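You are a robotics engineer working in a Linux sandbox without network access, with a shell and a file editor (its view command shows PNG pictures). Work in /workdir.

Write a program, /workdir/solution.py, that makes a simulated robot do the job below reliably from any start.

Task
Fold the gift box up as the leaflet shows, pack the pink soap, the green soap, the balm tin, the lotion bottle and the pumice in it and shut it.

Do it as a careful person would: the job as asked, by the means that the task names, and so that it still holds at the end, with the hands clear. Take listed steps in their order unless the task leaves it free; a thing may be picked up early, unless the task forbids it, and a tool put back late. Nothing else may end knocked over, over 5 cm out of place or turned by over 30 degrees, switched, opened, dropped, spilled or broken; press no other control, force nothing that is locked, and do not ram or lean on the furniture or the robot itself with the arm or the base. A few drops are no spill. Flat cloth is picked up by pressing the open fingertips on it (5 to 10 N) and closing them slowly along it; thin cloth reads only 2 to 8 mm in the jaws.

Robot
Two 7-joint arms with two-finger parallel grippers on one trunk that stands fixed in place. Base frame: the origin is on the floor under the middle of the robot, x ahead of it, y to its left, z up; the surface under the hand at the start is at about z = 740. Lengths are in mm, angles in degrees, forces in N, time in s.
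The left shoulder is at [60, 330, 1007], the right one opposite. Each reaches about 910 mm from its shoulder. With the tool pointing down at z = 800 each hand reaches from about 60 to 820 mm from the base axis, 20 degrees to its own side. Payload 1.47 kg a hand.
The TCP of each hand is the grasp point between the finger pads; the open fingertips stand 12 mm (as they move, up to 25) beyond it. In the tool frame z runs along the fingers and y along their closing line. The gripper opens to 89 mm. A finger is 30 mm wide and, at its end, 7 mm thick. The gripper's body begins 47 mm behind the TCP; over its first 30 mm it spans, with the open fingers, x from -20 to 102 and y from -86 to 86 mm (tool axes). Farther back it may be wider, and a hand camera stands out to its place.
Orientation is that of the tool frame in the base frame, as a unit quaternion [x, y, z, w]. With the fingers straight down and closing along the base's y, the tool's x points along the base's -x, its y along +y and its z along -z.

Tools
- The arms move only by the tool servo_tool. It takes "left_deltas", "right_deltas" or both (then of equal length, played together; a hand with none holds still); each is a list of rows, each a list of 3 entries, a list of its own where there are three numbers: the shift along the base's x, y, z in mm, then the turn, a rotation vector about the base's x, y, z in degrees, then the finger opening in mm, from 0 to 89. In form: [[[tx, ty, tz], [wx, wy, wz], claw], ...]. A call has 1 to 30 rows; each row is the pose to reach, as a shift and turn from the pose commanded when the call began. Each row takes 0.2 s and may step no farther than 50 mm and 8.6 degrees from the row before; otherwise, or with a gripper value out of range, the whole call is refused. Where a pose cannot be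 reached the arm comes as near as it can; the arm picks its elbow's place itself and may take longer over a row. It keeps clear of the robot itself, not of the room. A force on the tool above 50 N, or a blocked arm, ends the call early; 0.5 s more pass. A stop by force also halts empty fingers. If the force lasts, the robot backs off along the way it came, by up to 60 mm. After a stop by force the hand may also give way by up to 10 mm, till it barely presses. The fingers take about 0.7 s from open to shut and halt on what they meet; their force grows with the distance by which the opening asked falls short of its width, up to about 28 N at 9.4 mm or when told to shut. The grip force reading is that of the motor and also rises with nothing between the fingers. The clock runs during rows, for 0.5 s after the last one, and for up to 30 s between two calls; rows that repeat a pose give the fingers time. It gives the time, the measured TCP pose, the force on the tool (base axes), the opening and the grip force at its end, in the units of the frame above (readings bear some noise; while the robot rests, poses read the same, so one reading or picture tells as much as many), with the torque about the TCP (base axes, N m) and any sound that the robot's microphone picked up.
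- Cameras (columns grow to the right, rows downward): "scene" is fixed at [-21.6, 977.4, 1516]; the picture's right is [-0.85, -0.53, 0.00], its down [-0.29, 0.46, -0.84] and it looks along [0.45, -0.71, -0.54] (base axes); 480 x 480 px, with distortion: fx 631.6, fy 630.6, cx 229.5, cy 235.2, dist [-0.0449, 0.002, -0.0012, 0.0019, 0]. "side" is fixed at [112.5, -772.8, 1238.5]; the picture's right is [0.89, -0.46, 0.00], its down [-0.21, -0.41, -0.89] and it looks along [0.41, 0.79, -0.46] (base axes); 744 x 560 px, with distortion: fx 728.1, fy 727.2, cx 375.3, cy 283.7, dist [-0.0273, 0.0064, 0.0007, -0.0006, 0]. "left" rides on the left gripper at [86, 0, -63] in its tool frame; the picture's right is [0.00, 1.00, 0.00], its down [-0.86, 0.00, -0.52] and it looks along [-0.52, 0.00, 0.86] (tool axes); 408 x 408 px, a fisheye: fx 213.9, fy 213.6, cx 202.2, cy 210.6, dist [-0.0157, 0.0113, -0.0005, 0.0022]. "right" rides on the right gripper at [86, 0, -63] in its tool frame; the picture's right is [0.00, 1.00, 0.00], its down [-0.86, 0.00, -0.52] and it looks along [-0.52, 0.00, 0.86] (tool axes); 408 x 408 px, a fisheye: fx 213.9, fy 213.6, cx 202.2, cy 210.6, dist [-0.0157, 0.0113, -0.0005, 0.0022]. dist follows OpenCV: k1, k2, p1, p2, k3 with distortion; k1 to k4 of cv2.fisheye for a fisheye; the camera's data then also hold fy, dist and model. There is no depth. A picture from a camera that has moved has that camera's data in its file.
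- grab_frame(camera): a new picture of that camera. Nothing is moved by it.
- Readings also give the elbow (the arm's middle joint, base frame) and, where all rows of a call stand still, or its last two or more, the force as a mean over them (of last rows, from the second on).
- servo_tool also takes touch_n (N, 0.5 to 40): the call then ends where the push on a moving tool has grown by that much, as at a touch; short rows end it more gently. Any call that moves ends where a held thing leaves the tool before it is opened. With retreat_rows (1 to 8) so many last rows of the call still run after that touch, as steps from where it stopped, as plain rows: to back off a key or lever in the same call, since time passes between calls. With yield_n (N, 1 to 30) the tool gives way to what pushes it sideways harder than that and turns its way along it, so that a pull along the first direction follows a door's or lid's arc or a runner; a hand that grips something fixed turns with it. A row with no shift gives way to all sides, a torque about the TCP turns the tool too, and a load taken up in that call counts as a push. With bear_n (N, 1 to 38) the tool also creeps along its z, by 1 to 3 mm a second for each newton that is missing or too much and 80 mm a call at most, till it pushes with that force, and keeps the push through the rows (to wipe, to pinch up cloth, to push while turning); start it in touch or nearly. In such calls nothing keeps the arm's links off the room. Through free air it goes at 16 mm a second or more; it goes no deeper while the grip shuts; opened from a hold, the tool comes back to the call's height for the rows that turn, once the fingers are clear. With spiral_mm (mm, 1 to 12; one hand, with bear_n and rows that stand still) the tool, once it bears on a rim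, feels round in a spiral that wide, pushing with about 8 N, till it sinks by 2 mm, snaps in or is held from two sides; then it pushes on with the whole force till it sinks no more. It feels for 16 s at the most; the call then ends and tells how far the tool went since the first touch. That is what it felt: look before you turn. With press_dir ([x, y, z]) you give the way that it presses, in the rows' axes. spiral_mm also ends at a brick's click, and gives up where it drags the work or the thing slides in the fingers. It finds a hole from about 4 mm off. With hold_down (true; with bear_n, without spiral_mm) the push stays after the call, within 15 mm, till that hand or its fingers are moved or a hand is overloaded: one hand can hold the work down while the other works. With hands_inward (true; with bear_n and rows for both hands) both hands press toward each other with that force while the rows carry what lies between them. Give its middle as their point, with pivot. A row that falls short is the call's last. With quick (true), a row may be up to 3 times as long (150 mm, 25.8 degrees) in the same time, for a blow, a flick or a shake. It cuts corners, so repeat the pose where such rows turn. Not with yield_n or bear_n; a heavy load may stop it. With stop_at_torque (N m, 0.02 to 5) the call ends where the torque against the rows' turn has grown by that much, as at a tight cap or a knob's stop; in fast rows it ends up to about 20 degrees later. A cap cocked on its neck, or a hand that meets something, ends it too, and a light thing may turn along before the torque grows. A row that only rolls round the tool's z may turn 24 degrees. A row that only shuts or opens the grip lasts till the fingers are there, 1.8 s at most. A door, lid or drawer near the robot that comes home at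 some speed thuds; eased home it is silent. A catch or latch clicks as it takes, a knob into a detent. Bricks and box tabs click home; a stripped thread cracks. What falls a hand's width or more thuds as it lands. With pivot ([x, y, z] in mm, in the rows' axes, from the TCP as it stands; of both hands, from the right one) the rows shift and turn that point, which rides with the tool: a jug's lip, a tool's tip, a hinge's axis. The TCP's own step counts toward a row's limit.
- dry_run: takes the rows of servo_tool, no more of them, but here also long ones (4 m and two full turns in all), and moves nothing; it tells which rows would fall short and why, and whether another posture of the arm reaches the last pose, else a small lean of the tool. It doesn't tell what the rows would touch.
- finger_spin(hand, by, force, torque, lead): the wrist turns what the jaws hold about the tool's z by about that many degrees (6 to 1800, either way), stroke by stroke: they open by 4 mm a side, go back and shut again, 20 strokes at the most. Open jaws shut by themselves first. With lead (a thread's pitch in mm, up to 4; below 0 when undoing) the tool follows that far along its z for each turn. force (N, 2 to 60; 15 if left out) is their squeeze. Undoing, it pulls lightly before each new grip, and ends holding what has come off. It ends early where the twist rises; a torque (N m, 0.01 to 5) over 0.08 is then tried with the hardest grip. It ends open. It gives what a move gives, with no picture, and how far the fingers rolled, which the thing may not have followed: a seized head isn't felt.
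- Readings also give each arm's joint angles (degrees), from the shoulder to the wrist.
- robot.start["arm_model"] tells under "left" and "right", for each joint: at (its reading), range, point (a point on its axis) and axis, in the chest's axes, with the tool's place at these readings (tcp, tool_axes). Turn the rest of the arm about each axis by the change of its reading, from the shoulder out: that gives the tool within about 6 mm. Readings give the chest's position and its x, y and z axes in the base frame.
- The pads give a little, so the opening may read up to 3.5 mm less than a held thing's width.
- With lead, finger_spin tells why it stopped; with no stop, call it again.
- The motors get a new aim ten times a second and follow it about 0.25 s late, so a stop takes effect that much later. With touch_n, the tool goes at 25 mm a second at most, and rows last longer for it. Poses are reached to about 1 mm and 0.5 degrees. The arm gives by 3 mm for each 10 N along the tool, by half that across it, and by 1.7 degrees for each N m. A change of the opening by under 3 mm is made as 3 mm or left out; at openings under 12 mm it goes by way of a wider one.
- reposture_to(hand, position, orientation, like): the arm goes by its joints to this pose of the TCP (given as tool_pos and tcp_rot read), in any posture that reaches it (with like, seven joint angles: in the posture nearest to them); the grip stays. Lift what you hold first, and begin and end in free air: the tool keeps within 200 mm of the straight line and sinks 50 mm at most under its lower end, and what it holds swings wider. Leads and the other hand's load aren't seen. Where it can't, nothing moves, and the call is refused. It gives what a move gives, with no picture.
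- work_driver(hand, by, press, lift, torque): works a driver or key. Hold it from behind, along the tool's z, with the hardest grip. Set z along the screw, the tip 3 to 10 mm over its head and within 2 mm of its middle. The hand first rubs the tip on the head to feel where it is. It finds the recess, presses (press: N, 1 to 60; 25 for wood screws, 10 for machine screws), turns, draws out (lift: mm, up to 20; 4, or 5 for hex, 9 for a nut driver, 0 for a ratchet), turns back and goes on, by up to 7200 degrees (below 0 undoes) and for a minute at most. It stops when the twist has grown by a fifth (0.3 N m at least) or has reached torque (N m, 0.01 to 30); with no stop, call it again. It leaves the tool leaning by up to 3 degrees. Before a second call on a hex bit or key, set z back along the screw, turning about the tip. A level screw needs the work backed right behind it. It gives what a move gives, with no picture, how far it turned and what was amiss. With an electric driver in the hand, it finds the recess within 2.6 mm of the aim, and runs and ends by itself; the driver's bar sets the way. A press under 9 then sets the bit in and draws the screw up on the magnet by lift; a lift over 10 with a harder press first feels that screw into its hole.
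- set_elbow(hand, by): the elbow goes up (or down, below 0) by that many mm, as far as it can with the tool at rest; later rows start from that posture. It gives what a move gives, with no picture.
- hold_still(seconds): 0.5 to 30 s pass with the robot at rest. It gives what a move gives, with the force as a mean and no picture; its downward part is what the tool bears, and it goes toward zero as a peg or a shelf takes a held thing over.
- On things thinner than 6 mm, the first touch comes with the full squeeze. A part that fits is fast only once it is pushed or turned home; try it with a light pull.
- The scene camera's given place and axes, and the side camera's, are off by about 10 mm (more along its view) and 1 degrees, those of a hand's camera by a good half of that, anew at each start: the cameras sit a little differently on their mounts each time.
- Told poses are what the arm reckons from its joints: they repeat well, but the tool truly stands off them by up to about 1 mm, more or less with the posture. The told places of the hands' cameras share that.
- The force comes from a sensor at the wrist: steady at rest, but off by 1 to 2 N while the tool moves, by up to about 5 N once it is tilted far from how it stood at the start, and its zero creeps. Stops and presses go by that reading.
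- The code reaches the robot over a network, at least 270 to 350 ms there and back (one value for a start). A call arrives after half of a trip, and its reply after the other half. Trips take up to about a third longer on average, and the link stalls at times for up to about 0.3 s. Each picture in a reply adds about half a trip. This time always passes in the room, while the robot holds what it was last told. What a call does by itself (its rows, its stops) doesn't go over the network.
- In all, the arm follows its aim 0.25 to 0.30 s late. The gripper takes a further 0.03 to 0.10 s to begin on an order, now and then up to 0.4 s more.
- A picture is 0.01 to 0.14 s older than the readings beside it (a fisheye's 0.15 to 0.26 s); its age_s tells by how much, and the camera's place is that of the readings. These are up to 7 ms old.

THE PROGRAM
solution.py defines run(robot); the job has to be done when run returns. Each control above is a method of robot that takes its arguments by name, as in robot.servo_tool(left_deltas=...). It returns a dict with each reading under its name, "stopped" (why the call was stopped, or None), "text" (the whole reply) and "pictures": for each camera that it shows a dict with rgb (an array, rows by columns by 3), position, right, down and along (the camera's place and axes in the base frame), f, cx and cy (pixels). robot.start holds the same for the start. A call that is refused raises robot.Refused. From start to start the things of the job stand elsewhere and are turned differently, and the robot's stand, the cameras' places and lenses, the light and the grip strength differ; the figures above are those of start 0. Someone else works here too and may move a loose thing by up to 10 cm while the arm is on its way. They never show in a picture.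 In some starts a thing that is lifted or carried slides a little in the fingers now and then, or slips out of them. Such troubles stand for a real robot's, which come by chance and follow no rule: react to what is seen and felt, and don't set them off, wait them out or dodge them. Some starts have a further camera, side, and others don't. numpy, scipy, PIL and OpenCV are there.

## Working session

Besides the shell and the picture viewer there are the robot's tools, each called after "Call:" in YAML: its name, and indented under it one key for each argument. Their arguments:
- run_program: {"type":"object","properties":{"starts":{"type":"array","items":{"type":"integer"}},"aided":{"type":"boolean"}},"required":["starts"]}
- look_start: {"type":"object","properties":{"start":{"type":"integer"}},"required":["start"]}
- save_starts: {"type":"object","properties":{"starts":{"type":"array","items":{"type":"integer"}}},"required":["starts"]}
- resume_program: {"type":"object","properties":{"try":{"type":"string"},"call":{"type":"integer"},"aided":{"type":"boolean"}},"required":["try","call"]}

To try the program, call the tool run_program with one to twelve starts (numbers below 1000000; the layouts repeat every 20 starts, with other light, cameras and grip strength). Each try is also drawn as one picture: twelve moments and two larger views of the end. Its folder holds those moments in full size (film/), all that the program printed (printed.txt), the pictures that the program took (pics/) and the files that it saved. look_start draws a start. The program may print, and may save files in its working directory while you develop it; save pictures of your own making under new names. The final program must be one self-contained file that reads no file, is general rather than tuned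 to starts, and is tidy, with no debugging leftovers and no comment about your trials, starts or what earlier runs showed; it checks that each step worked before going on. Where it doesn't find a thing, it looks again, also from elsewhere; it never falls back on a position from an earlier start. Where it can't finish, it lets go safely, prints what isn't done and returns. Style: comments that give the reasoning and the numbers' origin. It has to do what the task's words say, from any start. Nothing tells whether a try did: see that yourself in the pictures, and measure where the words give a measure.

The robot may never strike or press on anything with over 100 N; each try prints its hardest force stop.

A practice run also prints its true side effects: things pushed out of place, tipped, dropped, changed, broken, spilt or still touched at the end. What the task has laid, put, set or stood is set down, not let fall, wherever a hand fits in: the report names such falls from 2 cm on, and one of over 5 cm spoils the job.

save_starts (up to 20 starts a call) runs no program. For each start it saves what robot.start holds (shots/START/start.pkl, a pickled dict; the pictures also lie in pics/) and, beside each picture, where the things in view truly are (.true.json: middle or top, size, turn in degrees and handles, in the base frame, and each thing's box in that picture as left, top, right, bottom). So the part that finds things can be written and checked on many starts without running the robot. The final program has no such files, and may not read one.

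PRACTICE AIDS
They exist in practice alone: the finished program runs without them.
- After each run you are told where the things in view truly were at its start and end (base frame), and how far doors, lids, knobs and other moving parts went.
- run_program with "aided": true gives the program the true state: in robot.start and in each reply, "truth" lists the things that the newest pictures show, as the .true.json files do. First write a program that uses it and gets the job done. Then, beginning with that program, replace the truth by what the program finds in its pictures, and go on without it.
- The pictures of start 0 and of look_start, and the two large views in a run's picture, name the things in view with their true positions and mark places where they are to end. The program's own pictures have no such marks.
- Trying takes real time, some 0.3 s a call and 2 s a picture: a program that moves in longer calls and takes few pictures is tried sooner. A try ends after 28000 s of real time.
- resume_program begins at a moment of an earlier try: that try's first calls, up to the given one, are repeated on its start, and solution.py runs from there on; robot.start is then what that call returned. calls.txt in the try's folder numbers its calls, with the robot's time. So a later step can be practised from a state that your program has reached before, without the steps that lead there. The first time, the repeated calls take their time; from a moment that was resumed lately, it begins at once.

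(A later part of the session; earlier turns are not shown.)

```bash
cd /workdir; grep -n "" runs/061_start42/log.txt | sed -n '/== group \[.right side/,$p' | cut -c1-200 | head -75
```

```text
58:[69 141s] == group ['right side', 'right front ear', 'right back ear', 'right side']
59:[69 141s]   spare -32
60:[72 163s]    grip 0 l tip [-102.2    1.5   22.4] F [ 0.1  0.7 -0.3] w 2.8 e6
61:[74 169s]    grip 34 l tip [-94.2 -24.5  22.7] F [ 0.3  0.6 -0.3] w 34.0 e6
62:[82 179s]   see2 531/532 box [475.  159.3] -74.8 err [0.2 2. ] 0.2 ls=82/83
63:[82 179s]   carry_out
64:[83 182s]   jump left 30 off 142
65:[88 193s]   hold l tip [-28.9   1.    7.8] F [ 1.3 -1.5 28.2] w 0.0 e120
66:[91 195s]   see1 213/214 box [474.1 159.9] -74.2 err [-0.5  1.3] 0.8 ls=82/83
67:[91 195s]   step right side right
68:[92 198s]        r tip [166.4  -0.2  10. ] F [0.7 0.1 0.2] w 0.0 e77  ls=83
69:[93 200s]        r tip [165.8  -0.4   3. ] F [ 0.5  0.4 -0.1] w 0.0 e76 ['touch_n'] ls=83
70:[94 202s]        r tip [160.4   0.8   3.1] F [ 5.9 -2.5  4. ] w 0.0 e76  ls=83
71:[95 203s]        r tip [160.3   0.8   3.2] F [10.8 -3.3  5.6] w 0.0 e76  ls=83
72:[96 204s]        r tip [160.1   1.    3.3] F [13.2 -3.8  6.1] w 0.0 e76  ls=83
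73:[97 205s]        r tip [160.    1.    3.6] F [14.1 -3.7  6.7] w 0.0 e76  ls=83
74:[98 207s]        r tip [159.8   1.2   3.7] F [12.8 -0.7  0.9] w 0.0 e76  ls=83
75:[99 208s]        r tip [159.4   1.1   7.6] F [12.3  0.2 -0.8] w 0.0 e75  rs=5 ls=83
76:[100 210s]        r tip [158.    1.1  13.4] F [14.   0.7 -1.2] w 0.0 e74  rs=12 ls=83
77:[101 211s]        r tip [153.5   1.8  24.5] F [15.4 -1.   2.2] w 0.0 e74  rs=26 ls=83
78:[102 212s]        r tip [139.8   2.2  38.8] F [8.6 0.5 5. ] w 0.0 e72  rs=54 ls=83
79:[103 214s]        r tip [126.6   1.4  43.9] F [ 3.7  1.7 -0.4] w 0.0 e71  rs=72 ls=83
80:[104 215s]        r tip [114.9   0.8  36.1] F [2.8 0.6 0.9] w 0.0 e71 ['touch_n'] rs=86 ls=83
81:[105 218s]        r tip [87.5  1.4 26. ] F [ 7.6 -3.6  9.3] w 0.0 e72  rs=139 rbe=-7 ls=83 rfe=-7
82:[107 232s]        r tip [166.7   0.1  34.9] F [0.1 0.1 0. ] w 0.0 e69  rs=84 ls=83
83:[108 235s]        r tip [ 141.1 -102.5  115.4] F [0.5 0.3 0. ] w 0.0 e34  rs=84 ls=83
84:[109 236s]        r tip [ 141.2 -102.5  115.4] F [0.5 0.5 0. ] w 0.0 e34  rs=84 ls=83
85:[110 236s]   see1 207/207 box [473.8 164. ] -73.8 err [-2.6  1.6] 1.2 ls=82/83 rs=85/84
86:[110 236s]   step right front ear right
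87:[111 239s]        r tip [ 141.4 -101.9    8.2] F [0.2 0.2 0. ] w 0.0 e69  rs=84 ls=83
88:[112 242s]        r tip [  99.  -106.2    8.5] F [ 1.3 -0.1  0.8] w 0.0 e71 ['touch_n'] rs=94 ls=83 rfe=28
89:[113 243s]        r tip [  97.  -108.1    8.3] F [10.7  0.7  2.9] w 0.0 e73  rs=94 ls=83 rfe=28
90:trying again: the right front ear caught on something
91:[113 243s]   at upset l tip [-26.8   1.8   7.8] F [-3.  -0.9 28.9] w 0.0 e119 | r tip [  97.  -108.1    8.3] F [10.7  0.7  2.9] w 0.0 e73
92:[122 255s]   jump left 0 off 133
93:[123 258s]   see2 557/557 box [472.3 161.9] -74.4 err [-0.2  2.5] 0.6 ls=84/83 rs=88/84 rfe=16/13
94:[123 258s]   spare 23
95:[123 258s]   carry_out
96:[124 261s]   jump left 30 off 135
97:[129 272s]   hold l tip [-30.   -0.3   7.8] F [ 1.5 -0.2 26. ] w 0.0 e118
98:[132 276s]   see1 194/195 box [471.1 163.7] -73.9 err [-2.3  1.8] 1.1 ls=84/83 rs=88/84 rfe=16/13
99:[132 276s]   step right front ear right
100:[133 279s]        r tip [ 142.1 -103.7    8.1] F [ 0.1  0.2 -0.1] w 0.0 e66  rs=84 ls=83 rfe=13
101:[134 282s]        r tip [  96.1 -107.1    9.3] F [ 0.8 -0.1  2.6] w 0.0 e69 ['touch_n'] rs=93 ls=83 rfe=32
102:[135 283s]        r tip [  94.8 -109.5    8.4] F [7.2 0.6 4. ] w 0.0 e70  rs=94 ls=83 rfe=31
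103:trying again: the right front ear caught on something
104:[135 283s]   at upset l tip [-28.1   0.7   7.7] F [ 0.8 -0.9 29.1] w 0.0 e118 | r tip [  94.8 -109.5    8.4] F [7.2 0.6 4. ] w 0.0 e70
105:[144 295s]   jump left 0 off 136
106:[145 298s]   see2 554/554 box [469.7 162.5] -74.4 err [-0.   1.8] 0.6 ls=85/83 rs=88/84 rfe=16/13
107:[145 298s]   spare 25
108:[145 298s]   carry_out
109:[146 300s]   jump left 30 off 141
110:[151 312s]   hold l tip [-30.2  -0.1   7.9] F [ 1.3 -0.3 26.1] w 0.0 e117
111:[154 314s]   see1 195/195 box [468.5 164.3] -73.9 err [-2.1  1.1] 1.1 ls=85/83 rs=88/84 rfe=16/13
112:[154 314s]   step right front ear right
113:[155 317s]        r tip [ 141.1 -103.5    7.5] F [0.7 0.2 0.3] w 0.0 e63  rs=84 ls=83 rfe=13
114:[156 320s]        r tip [  97.  -107.     8.3] F [ 0.8 -0.7  1.4] w 0.0 e66 ['touch_n'] rs=94 ls=83 rfe=29
115:[157 321s]        r tip [  94.2 -111.7    8.3] F [6.9 0.4 2.4] w 0.0 e67  rs=94 ls=83 rfe=29
116:trying again: the right front ear caught on something
117:[157 321s]   at upset l tip [-28.5   1.1   7.7] F [-0.2 -0.3 27.4] w 0.0 e116 | r tip [  94.2 -111.7    8.3] F [6.9 0.4 2.4] w 0.0 e67
118:[166 334s]   jump left 0 off 129
119:[167 337s]   see2 557/557 box [467.6 163.5] -74.5 err [-0.   1.7] 0.5 ls=85/83 rs=88/84 rfe=16/13
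120:[167 337s]   spare 26
121:[167 337s]   carry_out
122:[168 340s]   jump left 30 off 148
123:[173 352s]   hold l tip [-30.1   0.7   7.6] F [-0.7 -0.8 27.9] w 0.0 e115
124:[176 354s]   see1 198/198 box [466.  165.3] -73.9 err [-2.2  0.7] 1.1 ls=85/82 rs=88/84 rfe=16/13
125:[176 354s]   step right front ear right
126:[177 358s]        r tip [ 141.8 -103.3    6.7] F [ 0.2 -0.1  0.2] w 0.0 e62  rs=84 ls=82 rfe=13
127:[178 361s]        r tip [  98.5 -107.     7.4] F [ 2.1 -0.2  1.5] w 0.0 e63 ['touch_n'] rs=94 ls=82 rfe=28
128:[179 362s]        r tip [  95.6 -111.     6.6] F [8.7 0.4 0.7] w 0.0 e64  rs=95 ls=82 rfe=28
129:trying again: the right front ear caught on something
130:[179 362s]   at upset l tip [-28.4   1.6   7.9] F [-0.6 -0.9 27.8] w 0.0 e115 | r tip [  95.6 -111.     6.6] F [8.7 0.4 0.7] w 0.0 e64
131:[188 375s]   jump left 0 off 125
132:[189 378s]   see2 557/558 box [464.5 164.2] -75.0 err [0.4 2.4] 0.0 ls=86/82 rs=88/84 rfe=16/14
```

View /workdir/runs/061_start42/film.png

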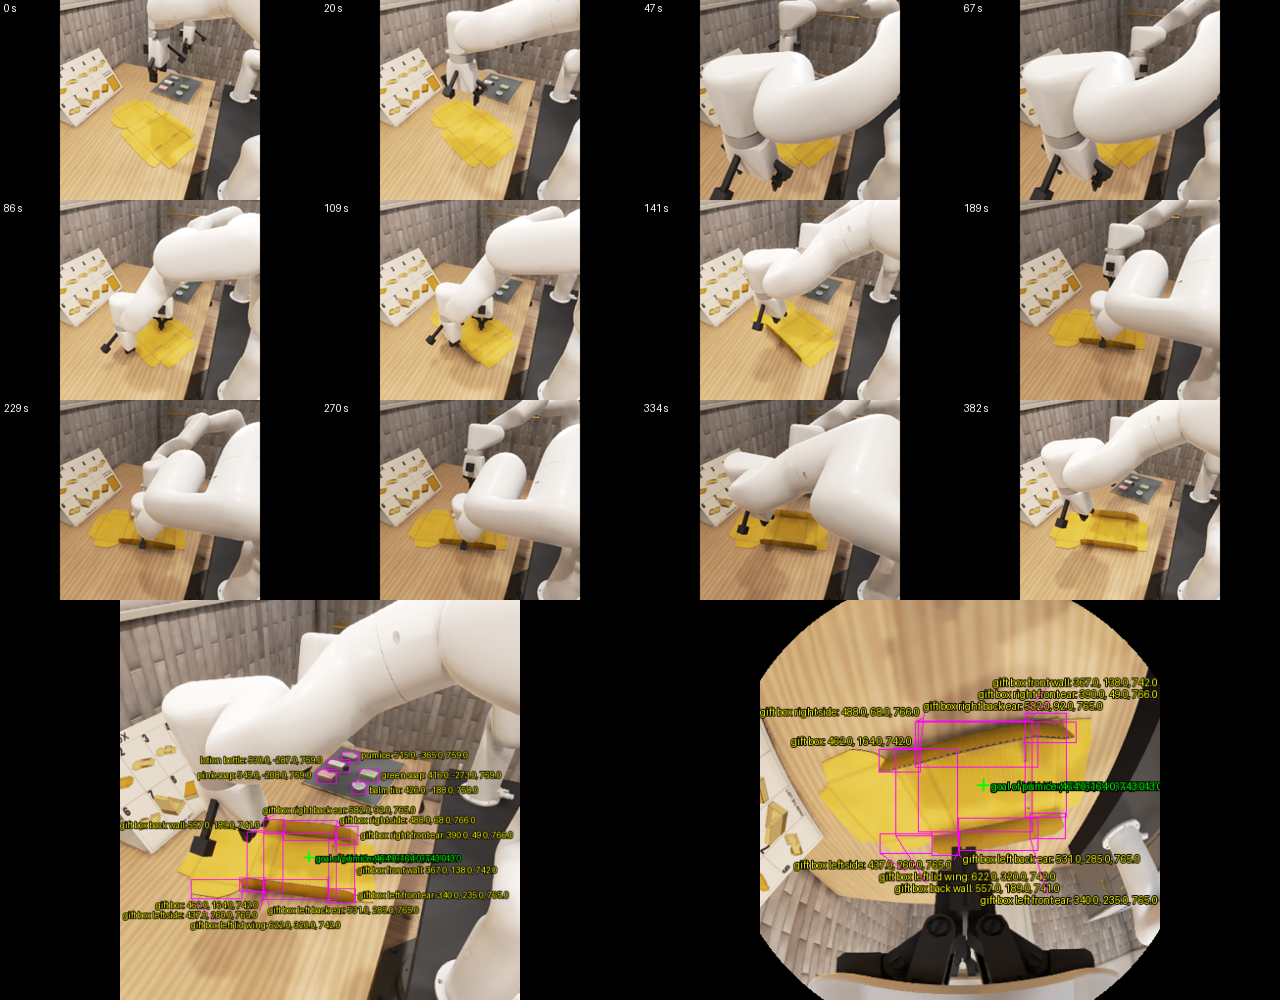

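```bash
cd /workdir; grep -n "" runs/061_start21/log.txt | sed -n '/== group \[.lid/,$p' | cut -c1-220 | head -50; grep -E "step flap" -A22 runs/061_start21/log.txt | cut -c1-200
```

```text
433:[538 1126s] == group ['lid']
434:[538 1126s]   spare 28
435:[538 1126s]   carry_out
436:[538 1126s]   step lid right
437:[539 1130s]        l tip [-151.3  182.9  197. ] F [ 0.1  0.1 -0.5] w 0.0 e1  bw=39 rbe=94 lbe=95 lw=45 rw=52 fl=97
438:[539 1130s]   jump left 30 off 122
439:[541 1136s]        l tip [-151.1  184.    98.9] F [-0.2  0.  -0.5] w 0.0 e128  bw=39 rbe=94 lbe=95 lw=45 rw=52 fl=97
440:[542 1138s]        r tip [151.3 184.3 196. ] F [ 0.5 -0.4 -0.3] w 0.0 e7  bw=39 rbe=94 lbe=95 lw=45 rw=52 fl=97
441:[542 1138s]   jump right 30 off 73
442:[544 1142s]        r tip [150.5 184.   98.5] F [ 0.3 -0.2 -0.6] w 0.0 e87  bw=39 rbe=94 lbe=95 lw=45 rw=52 fl=97
443:[545 1145s]        l tip [-107.6  175.6  110.3] F [-5.  -0.5  0.5] w 0.0 e122 | r tip [108.9 176.9 109.3] F [ 5.8  0.4 -0.4] w 0.0 e81  bw=40 rbe=94 lbe=95 lw=88 rw=93 fl=97
444:[547 1154s]        l tip [-106.7   -1.8  115.5] F [-4.5  0.7 -0.2] w 0.0 e177 | r tip [106.8  -2.3 115.5] F [5.  0.2 0.1] w 0.0 e64  bw=68 rbe=94 lbe=95 li=31 lw=96 rw=93 fl=97
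445:[548 1159s]        l tip [-105.4  -47.4   58.6] F [-3.5  0.9 -0.2] w 0.0 e168 | r tip [105.5 -48.   59.2] F [3.8 0.5 0.5] w 0.0 e74  bw=68 rbe=94 lbe=95 li=66 lw=98 rw=95 fl=97
446:[549 1161s]        l tip [-140.3  -48.2   58.5] F [-0.2 -0.1 -0.4] w 0.0 e185 | r tip [139.5 -47.9  58.2] F [ 0.4 -0.3 -0.8] w 0.0 e62  bw=68 rbe=94 lbe=95 li=66 lw=87 rw=87 fl=97
447:[558 1172s]   parked left
448:[558 1172s]   jump left 0 off 219
449:[559 1176s]   see2 367/369 box [344.4 196.3] -87.2 err [ 0.7 -0.7] -0.2 bw=89/91 li=67/66 fl=101/97 lbe=97/95 lw=88/87 rbe=96/94 rw=88/87
450:trying again: the lid does not go home
451:[561 1185s]   at upset l tip [-10.  -21.3  84.8] F [-0.7 -0.2  1.8] w 0.0 e40 | r tip [123.   37.7 170.4] F [ 0.4 -0.2 -0.6] w 0.0 e30
452:[569 1195s]   see2 383/392 box [343.5 196.6] -87.0 err [ 0.3 -1.5] 0.0 bw=91/91 li=72/73 fl=101/97 lbe=97/95 lw=88/87 rbe=96/94 rw=88/87
453:[569 1195s]   spare 3
454:[569 1195s]   carry_out
455:[569 1195s]   step lid right
456:[570 1200s]        l tip [ -9.6  12.7 137.5] F [-0.3  0.1 -0.3] w 0.0 e37  bw=90 rbe=94 lbe=95 li=73 lw=87 rw=87 fl=97
457:[571 1204s]        l tip [ -9.7 -21.8  85. ] F [0.  0.2 0.1] w 0.0 e40 ['touch_n'] bw=90 rbe=94 lbe=95 li=74 lw=87 rw=87 fl=95
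458:trying again: the lid does not go home
459:[571 1204s]   at upset l tip [ -9.7 -21.8  85. ] F [0.  0.2 0.1] w 0.0 e40 | r tip [125.   34.5 170.2] F [ 0.2 -0.4 -0.6] w 0.0 e26
460:[579 1214s]   see2 398/405 box [343.2 196.7] -86.9 err [ 0.2 -0.8] 0.1 bw=90/90 li=73/74 fl=101/95 lbe=97/95 lw=88/87 rbe=96/94 rw=88/87
461:[579 1214s]   spare 3
462:[579 1214s]   carry_out
463:[579 1214s]   step lid right
464:[580 1219s]        l tip [-10.   12.5 136.4] F [-0.2  0.4 -0.7] w 0.0 e38  bw=89 rbe=94 lbe=95 li=74 lw=87 rw=87 fl=95
465:[581 1223s]        l tip [ -9.6 -21.   84.9] F [-0.3  0.5  1.5] w 0.0 e40 ['touch_n'] bw=89 rbe=94 lbe=95 li=75 lw=87 rw=87 fl=94
466:trying again: the lid does not go home
467:[581 1223s]   at upset l tip [ -9.6 -21.   84.9] F [-0.3  0.5  1.5] w 0.0 e40 | r tip [124.6  33.4 170.5] F [ 0.7 -0.3 -0.3] w 0.0 e25
468:[589 1233s]   see2 397/409 box [343.4 196.6] -87.0 err [ 0.4 -0.6] -0.0 bw=90/89 li=73/75 fl=101/94 lbe=97/95 lw=88/87 rbe=96/94 rw=88/87
469:[589 1233s]   spare 3
470:[589 1233s]   carry_out
471:[589 1233s]   step lid right
472:[590 1238s]        l tip [ -9.6  12.4 136.3] F [-0.3  0.1 -0.4] w 0.0 e37  bw=89 rbe=94 lbe=95 li=75 lw=87 rw=87 fl=94
473:[591 1243s]        l tip [ -9.6 -20.9  84.6] F [-0.3  1.   1.4] w 0.0 e39 ['touch_n'] bw=89 rbe=94 lbe=95 li=76 lw=87 rw=87 fl=93
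474:trying again: the lid does not go home
475:[591 1243s]   at upset l tip [ -9.6 -20.9  84.6] F [-0.3  1.   1.4] w 0.0 e39 | r tip [125.3  33.  169.9] F [ 0.5 -0.3 -0.5] w 0.0 e24
476:[599 1253s]   see2 406/418 box [343.5 196.6] -87.1 err [ 0.4 -0.6] -0.1 bw=89/89 li=74/76 fl=101/93 lbe=97/95 lw=88/87 rbe=96/94 rw=88/87
477:[599 1253s]   spare 4
478:[599 1253s]   carry_out
479:not done: lid (dev: tries)
480:[599 1253s]   at upset l tip [-124.6   46.6  169.4] F [ 0.   0.1 -0.5] w 0.0 e17 | r tip [124.7  33.4 170.1] F [ 0.4 -0.2 -0.6] w 0.0 e23
481:[601 1257s] end
[285 616s]   step flap left
[286 619s]        l tip [  0.  321.9   9.3] F [ 0.   0.6 -0.1] w 0.0 e21  rbe=81 lbe=82
[287 622s]        l tip [ -0.  321.6  -1. ] F [ 0.1  0.3 -0.3] w 0.0 e20 ['touch_n'] rbe=81 lbe=82
[288 624s]        l tip [ -0.1 313.8  -0.7] F [0.7 6.4 0.1] w 0.0 e21  rbe=81 lbe=82
[289 625s]        l tip [ -0.  313.8   0.9] F [ 0.8 10.9 -0.2] w 0.0 e21  rbe=81 lbe=82 fl=3
[290 626s]        l tip [ -0.6 313.2   1.4] F [ 0.6 12.1 -0.1] w 0.0 e21  rbe=81 lbe=82 fl=3
[291 627s]        l tip [ -1.2 312.7   2.8] F [-0.4 10.6 -0.8] w 0.0 e21  rbe=81 lbe=82 fl=6
[292 629s]        l tip [ -1.6 311.8   7.5] F [-0.5 12.6 -1.5] w 0.0 e21  rbe=81 lbe=82 fl=12
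[293 630s]        l tip [ -2.9 309.1  14. ] F [-0.9 13.4 -0.2] w 0.0 e21  rbe=81 lbe=82 fl=22
[294 632s]        l tip [ -2.6 304.2  23.4] F [-1.4 12.   3.2] w 0.0 e20  rbe=81 lbe=82 fl=37
[295 633s]        l tip [ -2.3 295.2  32.6] F [-1.6  8.8  5.2] w 0.0 e21  rbe=81 lbe=82 fl=56
[296 635s]        l tip [ -1.9 285.   38. ] F [-1.6  5.8  5.2] w 0.0 e20  rbe=81 lbe=82 fl=71
[297 636s]        l tip [ -1.7 283.1  38.5] F [-2.6  6.9  9.9] w 0.0 e20 ['touch_n'] rbe=81 lbe=82 fl=73
[298 638s]        l tip [ -0.7 322.5  39.6] F [0.1 0.6 0. ] w 0.0 e19  rbe=81 lbe=82 fl=36
[299 640s]        l tip [ -0.2 322.7  10.1] F [-0.2  0.4 -0.1] w 0.0 e20  rbe=81 lbe=82 fl=36
[300 642s]        l tip [ -0.3 308.3  10.4] F [-0.1  0.2 -0.2] w 0.0 e19  rbe=81 lbe=82 fl=36
[301 643s]        l tip [  0.3 306.3  13.3] F [-0.1  0.5 -0.3] w 0.0 e19  rbe=81 lbe=82 fl=36
[302 645s]        l tip [  0.  297.3  22.5] F [ 0.7  3.1 -0.1] w 0.0 e20  rbe=81 lbe=82 fl=53
[303 646s]        l tip [ -0.6 288.2  29.2] F [-0.1  3.3 -0.6] w 0.0 e19  rbe=81 lbe=82 fl=68
[304 648s]        l tip [ -0.2 278.9  31.7] F [-0.   4.1  1.6] w 0.0 e19 ['touch_n'] rbe=81 lbe=82 fl=82
[305 651s]        l tip [  0.7 247.5   9. ] F [0.1 0.9 3.6] w 0.0 e20  rbe=81 lbe=82 fl=164
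[307 662s]        l tip [ -0.2 323.   27.7] F [-0.3  0.4 -0.2] w 0.0 e18  rbe=81 lbe=82 fl=97
[308 666s]        l tip [-153.2  205.9  113.9] F [-0.3  0.2 -0.8] w 0.0 e7  rbe=81 lbe=82 fl=97
```

```bash
cd /workdir; for r in runs/061_* runs/056_*; do echo -n "$r: "; sed -n '/== group \[.lid/,$p' $r/log.txt | grep -o "fl=[0-9]*\(/[0-9]*\)\?" | uniq | tr '\n' ' '; echo; done; grep -B12 -A6 "did not meet" runs/061_start21/log.txt | cut -c1-200
```

```text
runs/061_start21: fl=97 fl=101/97 fl=97 fl=95 fl=101/95 fl=95 fl=94 fl=101/94 fl=94 fl=93 fl=101/93 
runs/061_start36: fl=101 fl=104/101 fl=104/97 
runs/061_start38: fl=100 fl=103/100 fl=103/99 
runs/061_start40: fl=100 fl=103/100 fl=102/100 fl=101/100 fl=100 fl=102/100 fl=102/96 
runs/061_start42: 
runs/061_start48: 
runs/061_start49: fl=99 fl=103/99 fl=103/98 
runs/061_start53: fl=99 fl=104/99 
runs/056_start18: fl=99 fl=104/99 fl=104/96 
runs/056_start19: fl=100 fl=104/100 fl=100 fl=103/100 fl=103/98 
runs/056_start20: fl=99 fl=104/99 fl=104/93 
runs/056_start22: fl=101 fl=103/101 fl=103/100 
runs/056_start28: fl=99 fl=102/99 
runs/056_start29: 
runs/056_start30: fl=101 fl=105/101 fl=105/99 
runs/056_start33: fl=101 fl=104/101 fl=104/99 
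[194 418s]        r tip [   0.9 -196.5   48. ] F [ 0.5 -0.6 -0.5] w 0.0 e188  rs=83 rbe=82 ls=83 rfe=87 iw=33 lbe=82 lfe=81
[195 420s]        r tip [   0.3 -197.    13.9] F [ 0.4 -0.8 -0.3] w 0.0 e189  rs=83 rbe=82 ls=83 rfe=87 iw=33 lbe=82 lfe=81
[196 422s]        r tip [   0.8 -181.7   13.9] F [ 0.2 -0.4 -0.2] w 0.0 e185  rs=83 rbe=82 ls=83 rfe=87 iw=33 lbe=82 lfe=81
[197 424s]        r tip [   0.  -179.8   18.8] F [ 0.4 -0.8 -0.4] w 0.0 e187  rs=83 rbe=82 ls=83 rfe=87 iw=33 lbe=82 lfe=81
[198 425s]        r tip [   0.4 -170.3   28. ] F [ 1.3 -2.8  0.8] w 0.0 e182  rs=83 rbe=82 wt=3 ls=83 rfe=87 iw=42 lbe=82 lfe=81
[199 427s]        r tip [   0.3 -160.4   36.9] F [ 0.5 -3.4  0.9] w 0.0 e178  rs=83 fw=1 rbe=82 wt=6 ls=83 rfe=87 iw=54 lbe=82 lfe=81
[200 428s]        r tip [  -0.6 -146.    37. ] F [ 0.5 -3.8  1.3] w 0.0 e171 ['touch_n'] rs=83 fw=3 rbe=82 wt=9 ls=83 rfe=87 iw=68 lbe=82 lfe=81
[201 430s]        r tip [  -0.5 -122.4   28.2] F [ 1.2 -4.8  2. ] w 0.0 e160  rs=83 fw=2 rbe=82 wt=11 ls=83 rfe=87 iw=112 lbe=82 lfe=81
[202 433s]        r tip [   0.4 -196.6   35. ] F [ 0.4 -0.4  0. ] w 0.0 e189  rs=83 fw=1 rbe=82 wt=1 ls=83 rfe=87 iw=57 lbe=82 lfe=81
[203 435s]        r tip [   0.1 -178.9   10.1] F [ 0.4 -0.6 -0.3] w 0.0 e184  rs=83 fw=1 rbe=82 wt=1 ls=83 rfe=87 iw=57 lbe=82 lfe=81
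[204 436s]        r tip [   0.4 -151.2    9.8] F [ 0.3 -1.8  0.3] w 0.0 e175  rs=83 rbe=82 wt=3 ls=83 rfe=87 iw=71 lbe=82 lfe=81
[205 438s]        r tip [   0.4 -151.1    6.6] F [ 0.4 -1.4 -0.7] w 0.0 e174 ['touch_n'] rs=83 fw=2 rbe=82 wt=2 ls=83 rfe=87 iw=69 lbe=82 lfe=81
trying again: the finger did not meet the table beside the front wall
[205 438s]   at upset l tip [-3.7 52.6  9.7] F [-0.3  5.4 29. ] w 0.0 e137 | r tip [   0.4 -151.1    6.6] F [ 0.4 -1.4 -0.7] w 0.0 e174
[215 458s]   see2 500/510 box [450.6 281. ] -64.9 err [ 0.7 -0.8] -0.9 wt=4/1 iw=59/56 ls=85/83 lfe=87/81 lbe=80/82 rs=92/83 rfe=81/87 rbe=80/81
[215 458s]   spare 15
[215 458s]   carry_out
[220 470s]   hold l tip [ 0.7 48.1  9.9] F [-0.3 -0.2 28.2] w 0.0 e135
[224 481s]   see1 148/156 box [451.3 278.5] -65.1 err [ 3.3 -1.2] -1.1 wt=4/1 iw=59/56 ls=84/83 lfe=87/81 lbe=80/82 rs=89/83 rfe=81/87 rbe=80/81
```

```bash
cd /workdir; for r in runs/061_* runs/056_* runs/053_*; do echo -n "$r: "; sed -n '/step flap/,/step left wing/p' $r/log.txt | grep "l tip" | grep -B1 -E "tip \[ *-?[0-9.]+ +32[0-9.]+ +2[0-9]" | sed -E 's/.*tip (\[[^]]*\]) F (\[[^]]*\]).*(fl=[0-9]+).*/\1 \2 \3/' | tr '\n' ' '; echo; done; for r in runs/061_* runs/056_*; do echo -n "$r: "; grep -E "(r|l) tip \[ *-?(8[0-9]|9[0-3])\.[0-9]* +-?[0-9.]+ +2[0-9]\.[0-9]* *\].*(rs|ls)=1[34][0-9]" -A1 $r/log.txt | grep -oE "(rs|ls)=[0-9]+" | tr '\n' ' '; echo; done
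```

```text
runs/061_start21: [  0.7 247.5   9. ] [0.1 0.9 3.6] fl=164 [ -0.2 323.   27.7] [-0.3  0.4 -0.2] fl=97 
runs/061_start36: [  0.3 247.6   8.7] [0.4 1.7 3.1] fl=170 [ -0.4 322.1  28.2] [ 0.3  0.1 -0.6] fl=101 
runs/061_start38: [  0.1 247.4   9.1] [ 0.  -1.3  4.5] fl=168 [ -0.2 322.5  28.5] [ 0.7 -0.7  0.4] fl=100 
runs/061_start40: [  0.6 247.4   9. ] [ 0.2 -1.2  4.1] fl=168 [ -0.  322.3  28.5] [ 0.4 -0.5 -0.3] fl=100 
runs/061_start42: 
runs/061_start48: 
runs/061_start49: [  1.9 247.8   8.8] [0.2 0.5 4.1] fl=168 [  0.9 322.   28.1] [-0.1  0.3  0. ] fl=100 
runs/061_start53: [  0.6 246.8   9. ] [0.1 0.2 3.3] fl=168 [ -0.2 322.1  28.9] [ 0.1  0.1 -0.1] fl=99 
runs/056_start18: [  0.1 247.9   9.2] [0.5 0.7 4. ] fl=166 [ -0.7 322.2  28.3] [-0.  -0.3  0. ] fl=99 
runs/056_start19: [  0.7 247.2   8.7] [ 0.2 -0.3  4. ] fl=169 [  0.7 321.9  27.9] [ 0.4 -0.6  0.1] fl=100 
runs/056_start20: [  1.  246.7   9.7] [-0.6 -0.2  4. ] fl=166 [  0.3 321.8  29.1] [-0.8  0.1  0.1] fl=99 
runs/056_start22: [  0.3 248.    8.7] [-1.5  0.8  3.5] fl=170 [ -0.  322.8  28. ] [-0.5 -0.4  0.1] fl=101 
runs/056_start28: [  0.8 248.    9.2] [-0.1  1.   3.9] fl=168 [  0.2 322.8  28.5] [-0.6 -0.3  0. ] fl=100 
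runs/056_start29: 
runs/056_start30: [  0.5 247.    7.9] [-0.6  0.2  4.2] fl=170 [  0.3 322.4  27.9] [-0.3 -0.   0.3] fl=101 
runs/056_start33: [  1.3 247.9   8. ] [-0.2  0.4  4. ] fl=171 [  0.5 322.7  27.6] [-0.1  0.1  0.2] fl=102 
runs/053_start11: [  0.3 248.1   9.5] [-0.2  2.9  2.9] fl=168 [  0.1 322.3  29.7] [ 0.4  0.5 -0.5] fl=100 
runs/053_start13: 
runs/053_start14: [  0.5 247.7   8.9] [-0.4  1.1  3.8] fl=167 [ -0.8 322.1  29.3] [-0.3  0.   0.5] fl=99 
runs/053_start15: [ -0.5 246.9   9.4] [-1.7  0.3  2.5] fl=167 [ -0.3 322.1  28.8] [-1.  -0.  -0.9] fl=99 
runs/053_start16: [317 671s]   at upset l tip [ -0.  290.5  13.9] F [ 0.2  2.8 -0.3] w 0.0 | r tip [ 40.7 170.9   9.9] F [ 0.9 -4.  34.1] w 0.0 [ -0.4 322.2  20.1] [-0.2 -0.1  0.2] fl=37 
runs/053_start17: [ -0.6 248.2   7.9] [-1.3  0.9  3.4] fl=170 [ -0.6 321.6  27.3] [ 0.  -0.8  0.2] fl=101 
runs/053_start8: 
runs/053_start9: 
runs/061_start21: ls=137 ls=82 rs=138 ls=82 rs=83 ls=82 
runs/061_start36: ls=138 ls=82 rs=140 ls=82 rs=84 ls=82 
runs/061_start38: rs=136 rs=82 rs=82 ls=138 rs=82 ls=83 
runs/061_start40: ls=138 ls=83 rs=137 ls=82 rs=83 ls=82 
runs/061_start42: ls=137 ls=83 rs=139 ls=83 rs=84 ls=83 
runs/061_start48: ls=138 ls=83 rs=140 ls=83 rs=86 ls=83 
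runs/061_start49: rs=137 rs=82 rs=82 ls=139 rs=82 ls=84 
runs/061_start53: ls=140 ls=84 rs=138 ls=84 rs=83 ls=84 
runs/056_start18: rs=136 rs=81 rs=81 ls=136 rs=81 ls=81 
runs/056_start19: ls=136 ls=82 rs=136 ls=82 rs=82 ls=82 
runs/056_start20: ls=136 ls=82 rs=136 ls=82 rs=82 ls=82 
runs/056_start22: ls=136 ls=82 rs=137 ls=82 rs=82 ls=82 
runs/056_start28: ls=137 ls=82 rs=138 ls=82 rs=83 ls=82 
runs/056_start29: rs=137 rs=82 rs=82 ls=138 rs=82 ls=83 
runs/056_start30: ls=135 ls=81 rs=138 ls=80 rs=83 ls=80 
runs/056_start33: ls=138 ls=83 ls=83 rs=138 ls=83 rs=84 
```

```bash
cd /workdir; grep -B7 -A4 "out of reach" runs/061_start49/log.txt | cut -c1-220 | head -70; sed -n '/== group \[.lid/,$p' runs/061_start40/log.txt | cut -c1-220
```

```text
[425 885s]    found balm tin score 0.96 base 9.0 [ 394.  -355.4] 0 [ 394. -357.  758.] -38.0
[426 888s]        r tip [542.4  19.2  55.4] F [-0.1  0.2 -0.6] w 68.1 e125  rbe=92 bw=40 rw=53 lbe=91 lw=45 fl=99
[427 890s]        r tip [542.3  19.3  55.5] F [-0.3  0.6 -0.6] w 68.1 e126  rbe=92 bw=40 rw=53 lbe=91 lw=45 fl=99
[429 893s]        r tip [542.1  19.4  12.9] F [-0.1  0.2 -0.3] w 68.1 e88 ['touch_n'] rbe=92 bw=40 rw=53 lbe=91 lw=45 fl=99
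[430 895s]        r tip [541.9  19.3   9.5] F [ 0.   0.5 -0.2] w 42.9 e89  rbe=92 bw=40 rw=53 lbe=91 lw=45 fl=99
[430 895s]    grip 34 r tip [541.9  19.3   9.5] F [ 0.   0.5 -0.2] w 42.9 e89
[431 896s]        r tip [541.7  19.4  45.7] F [ 0.1  0.4 -0.7] w 42.9 e116  rbe=92 bw=40 rw=53 lbe=91 lw=45 fl=99
   ~[433]  ['right hand out of reach, approached as far as the arm can: row 3 (row 3: joint 1 at its end (1 is at the shoulder); short by 12.0 mm and 0.0 degrees)']
trying again: a pose was out of reach
[433 902s]   at upset l tip [-120.6   54.9  198.4] F [-0.2  0.   0. ] w 0.0 e1 | r tip [62.  35.8 73.4] F [-0.1  0.3 -0.8] w 42.9 e260
[435 909s]        r tip [61.6 36.6  6.7] F [-0.4  0.5 -0.4] w 42.9 e301 ['touch_n'] rbe=92 bw=40 rw=53 lbe=91 lw=45 fl=99
[436 910s]        r tip [62.3 36.6  7.7] F [-0.7  0.7 -0.3] w 49.7 e300  rbe=92 bw=40 rw=53 lbe=91 lw=45 fl=99
[436 910s]    grip 50 r tip [62.3 36.6  7.7] F [-0.7  0.7 -0.3] w 49.7 e300
[437 911s]        r tip [62.4 36.4 69.8] F [ 0.   0.6 -0.3] w 49.7 e293  rbe=92 bw=40 rw=53 lbe=91 lw=45 fl=99
   ~[438]  ['right hand out of reach, approached as far as the arm can: row 3 (row 3: joint 1 at its end (1 is at the shoulder); short by 18.0 mm and 3.0 degrees)']
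trying again: a pose was out of reach
[438 913s]   at upset l tip [-120.4   54.9  198.4] F [-0.1  0.1  0.3] w 0.0 e1 | r tip [ 58.5  36.  148.3] F [ 0.2  0.4 -0.3] w 88.4 e235
[447 928s]   see2 576/579 box [337.7 176.7] -85.7 err [ 0.3 -0.4] 0.3 bw=39/40 fl=103/99 lbe=89/91 lw=45/45 rbe=88/92 rw=54/53
[447 928s]   spare 18
[447 928s]   carry_out
[447 928s]   step packing right
   ~[449]  ['right hand out of reach, approached as far as the arm can: row 15 (row 15: joint 1 at its end (1 is at the shoulder); short by 3.0 mm and 6.0 degrees)']
trying again: a pose was out of reach
[449 938s]   at upset l tip [-131.3   48.1  200.1] F [-0.3  0.1  0. ] w 0.0 e1 | r tip [ 24.6  29.6 141.9] F [-0.4  0.1 -0.8] w 88.4 e254
[458 953s]   jump right 0 off 79
[459 956s]   see2 576/578 box [337.7 176.6] -85.7 err [ 0.4 -0.4] 0.3 bw=39/40 fl=103/99 lbe=89/91 lw=46/45 rbe=88/92 rw=56/53
[459 956s]   spare 18
[494 1081s] == group ['lid']
[494 1081s]   spare 1
[494 1081s]   carry_out
[494 1081s]   step lid right
[495 1084s]        l tip [-150.9  180.2  200.2] F [-0.5  0.2  0. ] w 0.0 e2  bw=40 lbe=94 lw=45 fl=100 rbe=93 rw=52
[495 1084s]   jump left 30 off 119
[497 1089s]        l tip [-150.9  179.1  103.9] F [ 0.2 -0.   0. ] w 0.0 e148  bw=40 lbe=94 lw=45 fl=100 rbe=93 rw=52
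[498 1092s]        r tip [151.1 178.8 201.1] F [-0.2 -0.1  1. ] w 0.0 e1  bw=40 lbe=94 lw=45 fl=100 rbe=93 rw=52
[498 1092s]   jump right 30 off 82
[500 1097s]        r tip [150.6 178.1 104.4] F [-0.2  0.2  1.2] w 0.0 e88  bw=40 lbe=94 lw=45 fl=100 rbe=93 rw=52
[501 1100s]        l tip [-107.1  169.9  115.2] F [-3.8 -0.4  0.6] w 0.0 e143 | r tip [108.9 169.6 114.2] F [4.7 0.6 1.1] w 0.0 e84  bw=40 lbe=94 lw=88 fl=100 rbe=93 rw=96
[503 1107s]        l tip [-105.8   -2.8  115.4] F [-2.7  0.7 -0.5] w 0.0 e173 | r tip [106.4  -3.2 115.6] F [2.7 0.6 1.8] w 0.0 e55  bw=77 lbe=94 li=26 lw=92 fl=100 rbe=93 rw=97
[504 1111s]        l tip [-105.5  -48.2   58.9] F [-2.1  0.2  0.4] w 0.0 e161 | r tip [105.1 -49.1  58.9] F [1.7 0.1 1.6] w 0.0 e65  bw=77 lbe=94 li=56 lw=91 fl=100 rbe=93 rw=97
[505 1113s]        l tip [-139.4  -49.4   58.4] F [-0.1 -0.3 -0.5] w 0.0 e178 | r tip [140.1 -49.   58.4] F [-0.2  0.1  1.5] w 0.0 e47  bw=77 lbe=94 li=56 lw=91 fl=100 rbe=93 rw=57
[514 1126s]   parked left
[514 1126s]   jump left 0 off 254
[515 1130s]   see2 602/614 box [376.2 139.5] -85.0 err [-0.5  0.2] -0.0 bw=43/44 li=26/24 fl=103/100 lbe=97/94 lw=88/54 rbe=96/93 rw=88/57
trying again: the wings did not go in
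[515 1130s]   at upset l tip [-379.2   37.1  230. ] F [ 0.4  0.1 -0.3] w 0.0 e1 | r tip [124.6  28.9 169.1] F [-0.7 -0.6  1.2] w 0.0 e6
[523 1142s]   see2 662/678 box [375.8 139.6] -85.2 err [-0.6 -0.1] -0.2 bw=42/44 li=25/24 fl=102/100 lbe=98/94 lw=88/54 rbe=96/93 rw=88/57
[523 1142s]   spare -18
[526 1155s]    grip 0 l tip [-96.4   0.9  23.9] F [ 0.9 -2.   5.3] w 2.8 e10
[528 1160s]    grip 34 l tip [-92.7  46.9  23.1] F [ 0.2 -0.6 -0.4] w 34.0 e3
[536 1172s]   see2 681/703 box [420.9 139.8] -86.1 err [-0.8  0. ] -0.1 bw=43/44 li=25/24 fl=101/100 lbe=98/94 lw=87/54 rbe=96/93 rw=87/57
[536 1172s]   carry_out
[536 1172s]   step lid right
[537 1175s]        l tip [-150.8  135.7  223.2] F [-0.  -0.3 -0.6] w 0.0 e3  bw=44 lbe=94 li=24 lw=54 fl=100 rbe=93 rw=57
[537 1175s]   jump left 30 off 117
[539 1179s]        l tip [-150.6  134.6  128.8] F [ 0.4 -0.6 -0.3] w 0.0 e141  bw=44 lbe=94 li=24 lw=54 fl=100 rbe=93 rw=57
[540 1181s]        r tip [151.  136.2 224.3] F [-0.2 -0.5  1.6] w 0.0 e76  bw=44 lbe=94 li=24 lw=54 fl=100 rbe=93 rw=57
[541 1183s]        r tip [151.1 135.8 129. ] F [-0.2 -0.3  1.6] w 0.0 e89  bw=44 lbe=94 li=24 lw=54 fl=100 rbe=93 rw=57
[542 1186s]        l tip [-107.9  121.9  134.4] F [-4.4  0.3 -0.3] w 0.0 e135 | r tip [108.5 123.3 133.7] F [ 3.8 -0.7  1.4] w 0.0 e91  bw=44 lbe=94 li=24 lw=91 fl=100 rbe=93 rw=92
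[544 1192s]        l tip [-106.4   -3.9  116.1] F [-3.8 -0.4 -0.4] w 0.0 e160 | r tip [107.9  -2.5 115.6] F [4.  0.6 1.7] w 0.0 e71  bw=44 lbe=94 li=40 lw=92 fl=100 rbe=93 rw=96
[545 1196s]        l tip [-105.1  -48.4   59.6] F [-3.2  0.2  0.2] w 0.0 e151 | r tip [106.4 -47.7  59.6] F [3.  0.2 2.3] w 0.0 e78  bw=44 lbe=94 li=68 lw=94 fl=100 rbe=93 rw=98
[546 1198s]        l tip [-139.4  -49.9   58.6] F [ 0.4 -0.5 -0.1] w 0.0 e167 | r tip [140.4 -48.4  59. ] F [-0.3 -0.4  1.4] w 0.0 e64  bw=44 lbe=94 li=68 lw=87 fl=100 rbe=93 rw=87
[555 1212s]   parked left
[555 1212s]   jump left 0 off 244
[556 1216s]   see2 491/495 box [405.  139.3] -86.4 err [-1.3  0.1] -0.4 bw=90/91 li=68/68 fl=102/100 lbe=98/94 lw=88/87 rbe=96/93 rw=88/87
[567 1238s]   see2 483/485 box [405.2 138.9] -86.3 err [-0.9  0.3] -0.3 bw=90/91 li=90/90 fl=102/96 lbe=98/94 lw=88/88 rbe=96/93 rw=88/88
[567 1238s] end
```

```bash
cd /workdir; for r in runs/061_start{49,38,36,40,53,21} runs/056_start{18,19,20,22,28,30,33}; do echo -n "$r: "; sed -n '/step packing/,/== group \[.lid/p' $r/log.txt | grep -E "  grip " | grep -oE " e[0-9]+" | tr -d '\n'; echo; done; sed -n '/step packing/,/out of reach/p' runs/061_start49/log.txt | cut -c1-110 | head -60
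```

```text
runs/061_start49:  e78 e59 e108 e99 e89 e300 e33 e50 e2 e26 e7 e45
runs/061_start38:  e24 e34 e9 e74 e28 e62 e31 e74 e62 e151
runs/061_start36:  e21 e1 e25 e25 e25 e37 e1 e58 e19 e109
runs/061_start40:  e7 e36 e4 e41 e15 e50 e10 e22 e21 e52
runs/061_start53:  e11 e23 e2 e45 e2 e43 e22 e45 e36 e97
runs/061_start21:  e7 e4 e5 e53 e10 e57 e5 e50 e22 e40 e43 e84
runs/056_start18:  e36 e100 e65 e167 e94 e122 e98 e137 e126 e213
runs/056_start19:  e36 e2 e25 e6 e23 e13 e45 e3 e38 e36 e40 e20
runs/056_start20:  e258 e162 e214 e197 e193 e137 e282 e183 e267 e253
runs/056_start22:  e28 e105 e54 e140 e87 e72 e104 e71 e75 e56
runs/056_start28:  e14 e1 e14 e9 e19 e14 e22 e25 e1 e40 e37 e99
runs/056_start30:  e14 e69 e23 e91 e49 e49 e60 e90 e100 e175
runs/056_start33:  e2 e32 e3 e53 e2 e51 e28 e58 e46 e114
[382 791s]   step packing right
[384 800s]        r tip [ 20.2  30.3 139.5] F [-0.9  1.   0.3] w 88.9 e7  rbe=92 bw=40 rw=53 lbe=91 lw=45 fl=9
[385 801s]        r tip [ 20.   30.2 139.6] F [-0.4  0.2  0.2] w 88.9 e7  rbe=92 bw=40 rw=53 lbe=91 lw=45 fl=9
[386 801s]   see1 132/155 box [336.5 180.1] -85.3 err [-2.2 -1.3] -0.3 bw=40/40 fl=103/99 lbe=88/91 lw=44/45 r
[386 801s]    inside {} {}
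[387 807s]        r tip [ 513.7 -112.7  188.6] F [ 0.   0.4 -0.2] w 88.9 e96  rbe=92 bw=40 rw=53 lbe=91 lw=45 
[388 808s]        r tip [ 513.6 -112.3  188.8] F [-0.2  0.4 -0.4] w 88.9 e96  rbe=92 bw=40 rw=53 lbe=91 lw=45 
[389 808s]    found pink soap score 0.97 base 9.0 [ 302.6 -278.1] 142 [ 302. -280.  759.] -38.0
[390 813s]        r tip [454.5 -70.7  53.7] F [-0.1  0.9 -0.2] w 61.9 e108  rbe=92 bw=40 rw=53 lbe=91 lw=45 fl
[391 814s]        r tip [454.3 -70.9  53.4] F [-0.1  0.3 -0.2] w 61.9 e108  rbe=92 bw=40 rw=53 lbe=91 lw=45 fl
[393 817s]        r tip [454.3 -70.8  12. ] F [-0.1  0.6 -0.4] w 61.9 e78 ['touch_n'] rbe=92 bw=40 rw=53 lbe=9
[394 818s]        r tip [454.1 -70.9   9.7] F [-0.2  0.5 -0.4] w 38.0 e78  rbe=92 bw=40 rw=53 lbe=91 lw=45 fl=
[394 818s]    grip 28 r tip [454.1 -70.9   9.7] F [-0.2  0.5 -0.4] w 38.0 e78
[395 820s]        r tip [454.4 -71.4  44.7] F [-0.2  0.5 -1. ] w 38.0 e109  rbe=92 bw=40 rw=53 lbe=91 lw=45 fl
[397 826s]        r tip [-54.4 -25.8  71. ] F [ 0.1  0.5 -1. ] w 38.0 e58  rbe=92 bw=40 rw=53 lbe=91 lw=45 fl=
[399 833s]        r tip [-55.4 -26.    4. ] F [0.3 0.3 0.3] w 38.0 e60 ['touch_n'] rbe=92 bw=40 rw=53 lbe=91 l
[400 834s]        r tip [-54.9 -26.5   4.7] F [-0.4  0.3 -0.5] w 43.9 e59  rbe=92 bw=40 rw=53 lbe=91 lw=45 fl=
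[400 834s]    grip 44 r tip [-54.9 -26.5   4.7] F [-0.4  0.3 -0.5] w 43.9 e59
[401 836s]        r tip [-54.1 -25.6  69.2] F [ 0.   0.3 -0.8] w 43.9 e53  rbe=92 bw=40 rw=53 lbe=91 lw=45 fl=
[402 838s]        r tip [ 19.6  29.5 141.3] F [-1.1  0.4  0.2] w 88.4 e46  rbe=92 bw=40 rw=53 lbe=91 lw=45 fl=
[403 839s]        r tip [ 19.   29.6 141. ] F [-0.4  0.4  0.3] w 88.4 e46  rbe=92 bw=40 rw=53 lbe=91 lw=45 fl=
[404 839s]   see1 134/155 box [335.5 182.8] -85.7 err [-1.9 -1.4] -0.7 bw=40/40 fl=103/99 lbe=88/91 lw=44/45 r
[404 839s]    inside {'pin': [-52.0, -26.0]} {'pin': ([-54.0, -26.0, 13.0], 91)}
[405 844s]        r tip [536.1  35.8 189.7] F [-0.2  0.4 -0.4] w 88.4 e117  rbe=92 bw=40 rw=53 lbe=91 lw=45 fl
[406 845s]        r tip [535.4  35.6 189.6] F [-0.4  0.5 -0.1] w 88.4 e117  rbe=92 bw=40 rw=53 lbe=91 lw=45 fl
[407 845s]    found green soap score 0.97 base 9.0 [ 446.6 -288. ] 142 [ 446. -290.  759.] -38.0
[408 850s]        r tip [476.6  75.1  54.7] F [-0.3  0.3 -0.5] w 61.6 e96  rbe=92 bw=40 rw=53 lbe=91 lw=45 fl=
[409 851s]        r tip [476.8  75.2  54.8] F [-0.1  0.5  0. ] w 61.6 e96  rbe=92 bw=40 rw=53 lbe=91 lw=45 fl=
[411 854s]        r tip [476.7  75.2  12.7] F [-0.3  0.5 -0.2] w 61.6 e108 ['touch_n'] rbe=92 bw=40 rw=53 lbe=
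[412 856s]        r tip [476.8  75.1  10.4] F [ 0.   0.6 -0.3] w 38.0 e108  rbe=92 bw=40 rw=53 lbe=91 lw=45 fl
[412 856s]    grip 28 r tip [476.8  75.1  10.4] F [ 0.   0.6 -0.3] w 38.0 e108
[413 857s]        r tip [477.3  75.   45.7] F [-0.5  0.4 -1.2] w 38.0 e91  rbe=92 bw=40 rw=53 lbe=91 lw=45 fl=
[415 864s]        r tip [ -0.7 -26.   72.6] F [-0.1  0.9 -0.8] w 38.0 e91  rbe=92 bw=40 rw=53 lbe=91 lw=45 fl=
[417 870s]        r tip [ -0.9 -26.2   5.2] F [0.3 0.6 0.2] w 38.0 e99 ['touch_n'] rbe=92 bw=40 rw=53 lbe=91 l
[418 871s]        r tip [ -0.9 -26.2   5.7] F [ 0.   0.5 -0.4] w 43.9 e99  rbe=92 bw=40 rw=53 lbe=91 lw=45 fl=
[418 871s]    grip 44 r tip [ -0.9 -26.2   5.7] F [ 0.   0.5 -0.4] w 43.9 e99
[419 874s]        r tip [ -1.2 -27.5  69.2] F [-0.3  0.6 -0.2] w 43.9 e92  rbe=92 bw=40 rw=53 lbe=91 lw=45 fl=
[420 875s]        r tip [ 20.4  30.1 140. ] F [-0.3  0.4  0. ] w 88.9 e81  rbe=92 bw=40 rw=53 lbe=91 lw=45 fl=
[421 877s]        r tip [ 19.6  31.  141.4] F [-0.3  0.  -0.2] w 88.9 e80  rbe=92 bw=40 rw=53 lbe=91 lw=45 fl=
[422 877s]   see1 135/157 box [335.3 183.1] -85.7 err [-2.2 -1.6] -0.7 bw=40/40 fl=103/99 lbe=88/91 lw=45/45 r
[422 877s]    inside {'pin': [-54.0, -26.0], 'gre': [0.0, -26.0]} {'pin': ([-56.0, -25.0, 13.0], 90), 'gre': (
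[423 883s]        r tip [598.4 -19.4 191. ] F [-0.1  0.4 -0.5] w 88.9 e212  rbe=92 bw=40 rw=53 lbe=91 lw=45 fl
[424 885s]        r tip [599.7 -20.  190.9] F [-0.3  0.4 -0.2] w 88.9 e212  rbe=92 bw=40 rw=53 lbe=91 lw=45 fl
[425 885s]    found balm tin score 0.96 base 9.0 [ 394.  -355.4] 0 [ 394. -357.  758.] -38.0
[426 888s]        r tip [542.4  19.2  55.4] F [-0.1  0.2 -0.6] w 68.1 e125  rbe=92 bw=40 rw=53 lbe=91 lw=45 fl
[427 890s]        r tip [542.3  19.3  55.5] F [-0.3  0.6 -0.6] w 68.1 e126  rbe=92 bw=40 rw=53 lbe=91 lw=45 fl
[429 893s]        r tip [542.1  19.4  12.9] F [-0.1  0.2 -0.3] w 68.1 e88 ['touch_n'] rbe=92 bw=40 rw=53 lbe=9
[430 895s]        r tip [541.9  19.3   9.5] F [ 0.   0.5 -0.2] w 42.9 e89  rbe=92 bw=40 rw=53 lbe=91 lw=45 fl=
[430 895s]    grip 34 r tip [541.9  19.3   9.5] F [ 0.   0.5 -0.2] w 42.9 e89
[431 896s]        r tip [541.7  19.4  45.7] F [ 0.1  0.4 -0.7] w 42.9 e116  rbe=92 bw=40 rw=53 lbe=91 lw=45 fl
   ~[433]  ['right hand out of reach, approached as far as the arm can: row 3 (row 3: joint 1 at its end (1 is
[447 928s]   step packing right
   ~[449]  ['right hand out of reach, approached as far as the arm can: row 15 (row 15: joint 1 at its end (1 
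[459 956s]   step packing right
[461 966s]        r tip [ 20.   29.6 139.5] F [-0.5  0.2 -0.4] w 88.9 e31  rbe=92 bw=40 rw=53 lbe=91 lw=45 fl=
[462 966s]        r tip [ 20.2  29.4 139.1] F [-0.6  0.2 -0.4] w 88.9 e31  rbe=92 bw=40 rw=53 lbe=91 lw=45 fl=
[463 966s]   see1 134/155 box [336.1 179.1] -86.1 err [-2.2 -1.7] -0.1 bw=39/40 fl=103/99 lbe=89/91 lw=46/45 r
[463 966s]    inside {'gre': [0.0, -26.0], 'pin': [-55.0, -26.0], 'bal': [60.0, 37.0]} {'pin': ([-57.0, -25.0,
[464 970s]        r tip [123.6  68.8 188.2] F [-0.1  0.2 -0.2] w 88.9 e13  rbe=92 bw=40 rw=53 lbe=91 lw=45 fl=
[465 972s]        r tip [123.3  68.3 187.9] F [-0.1  0.4 -0.7] w 88.9 e13  rbe=92 bw=40 rw=53 lbe=91 lw=45 fl=
```

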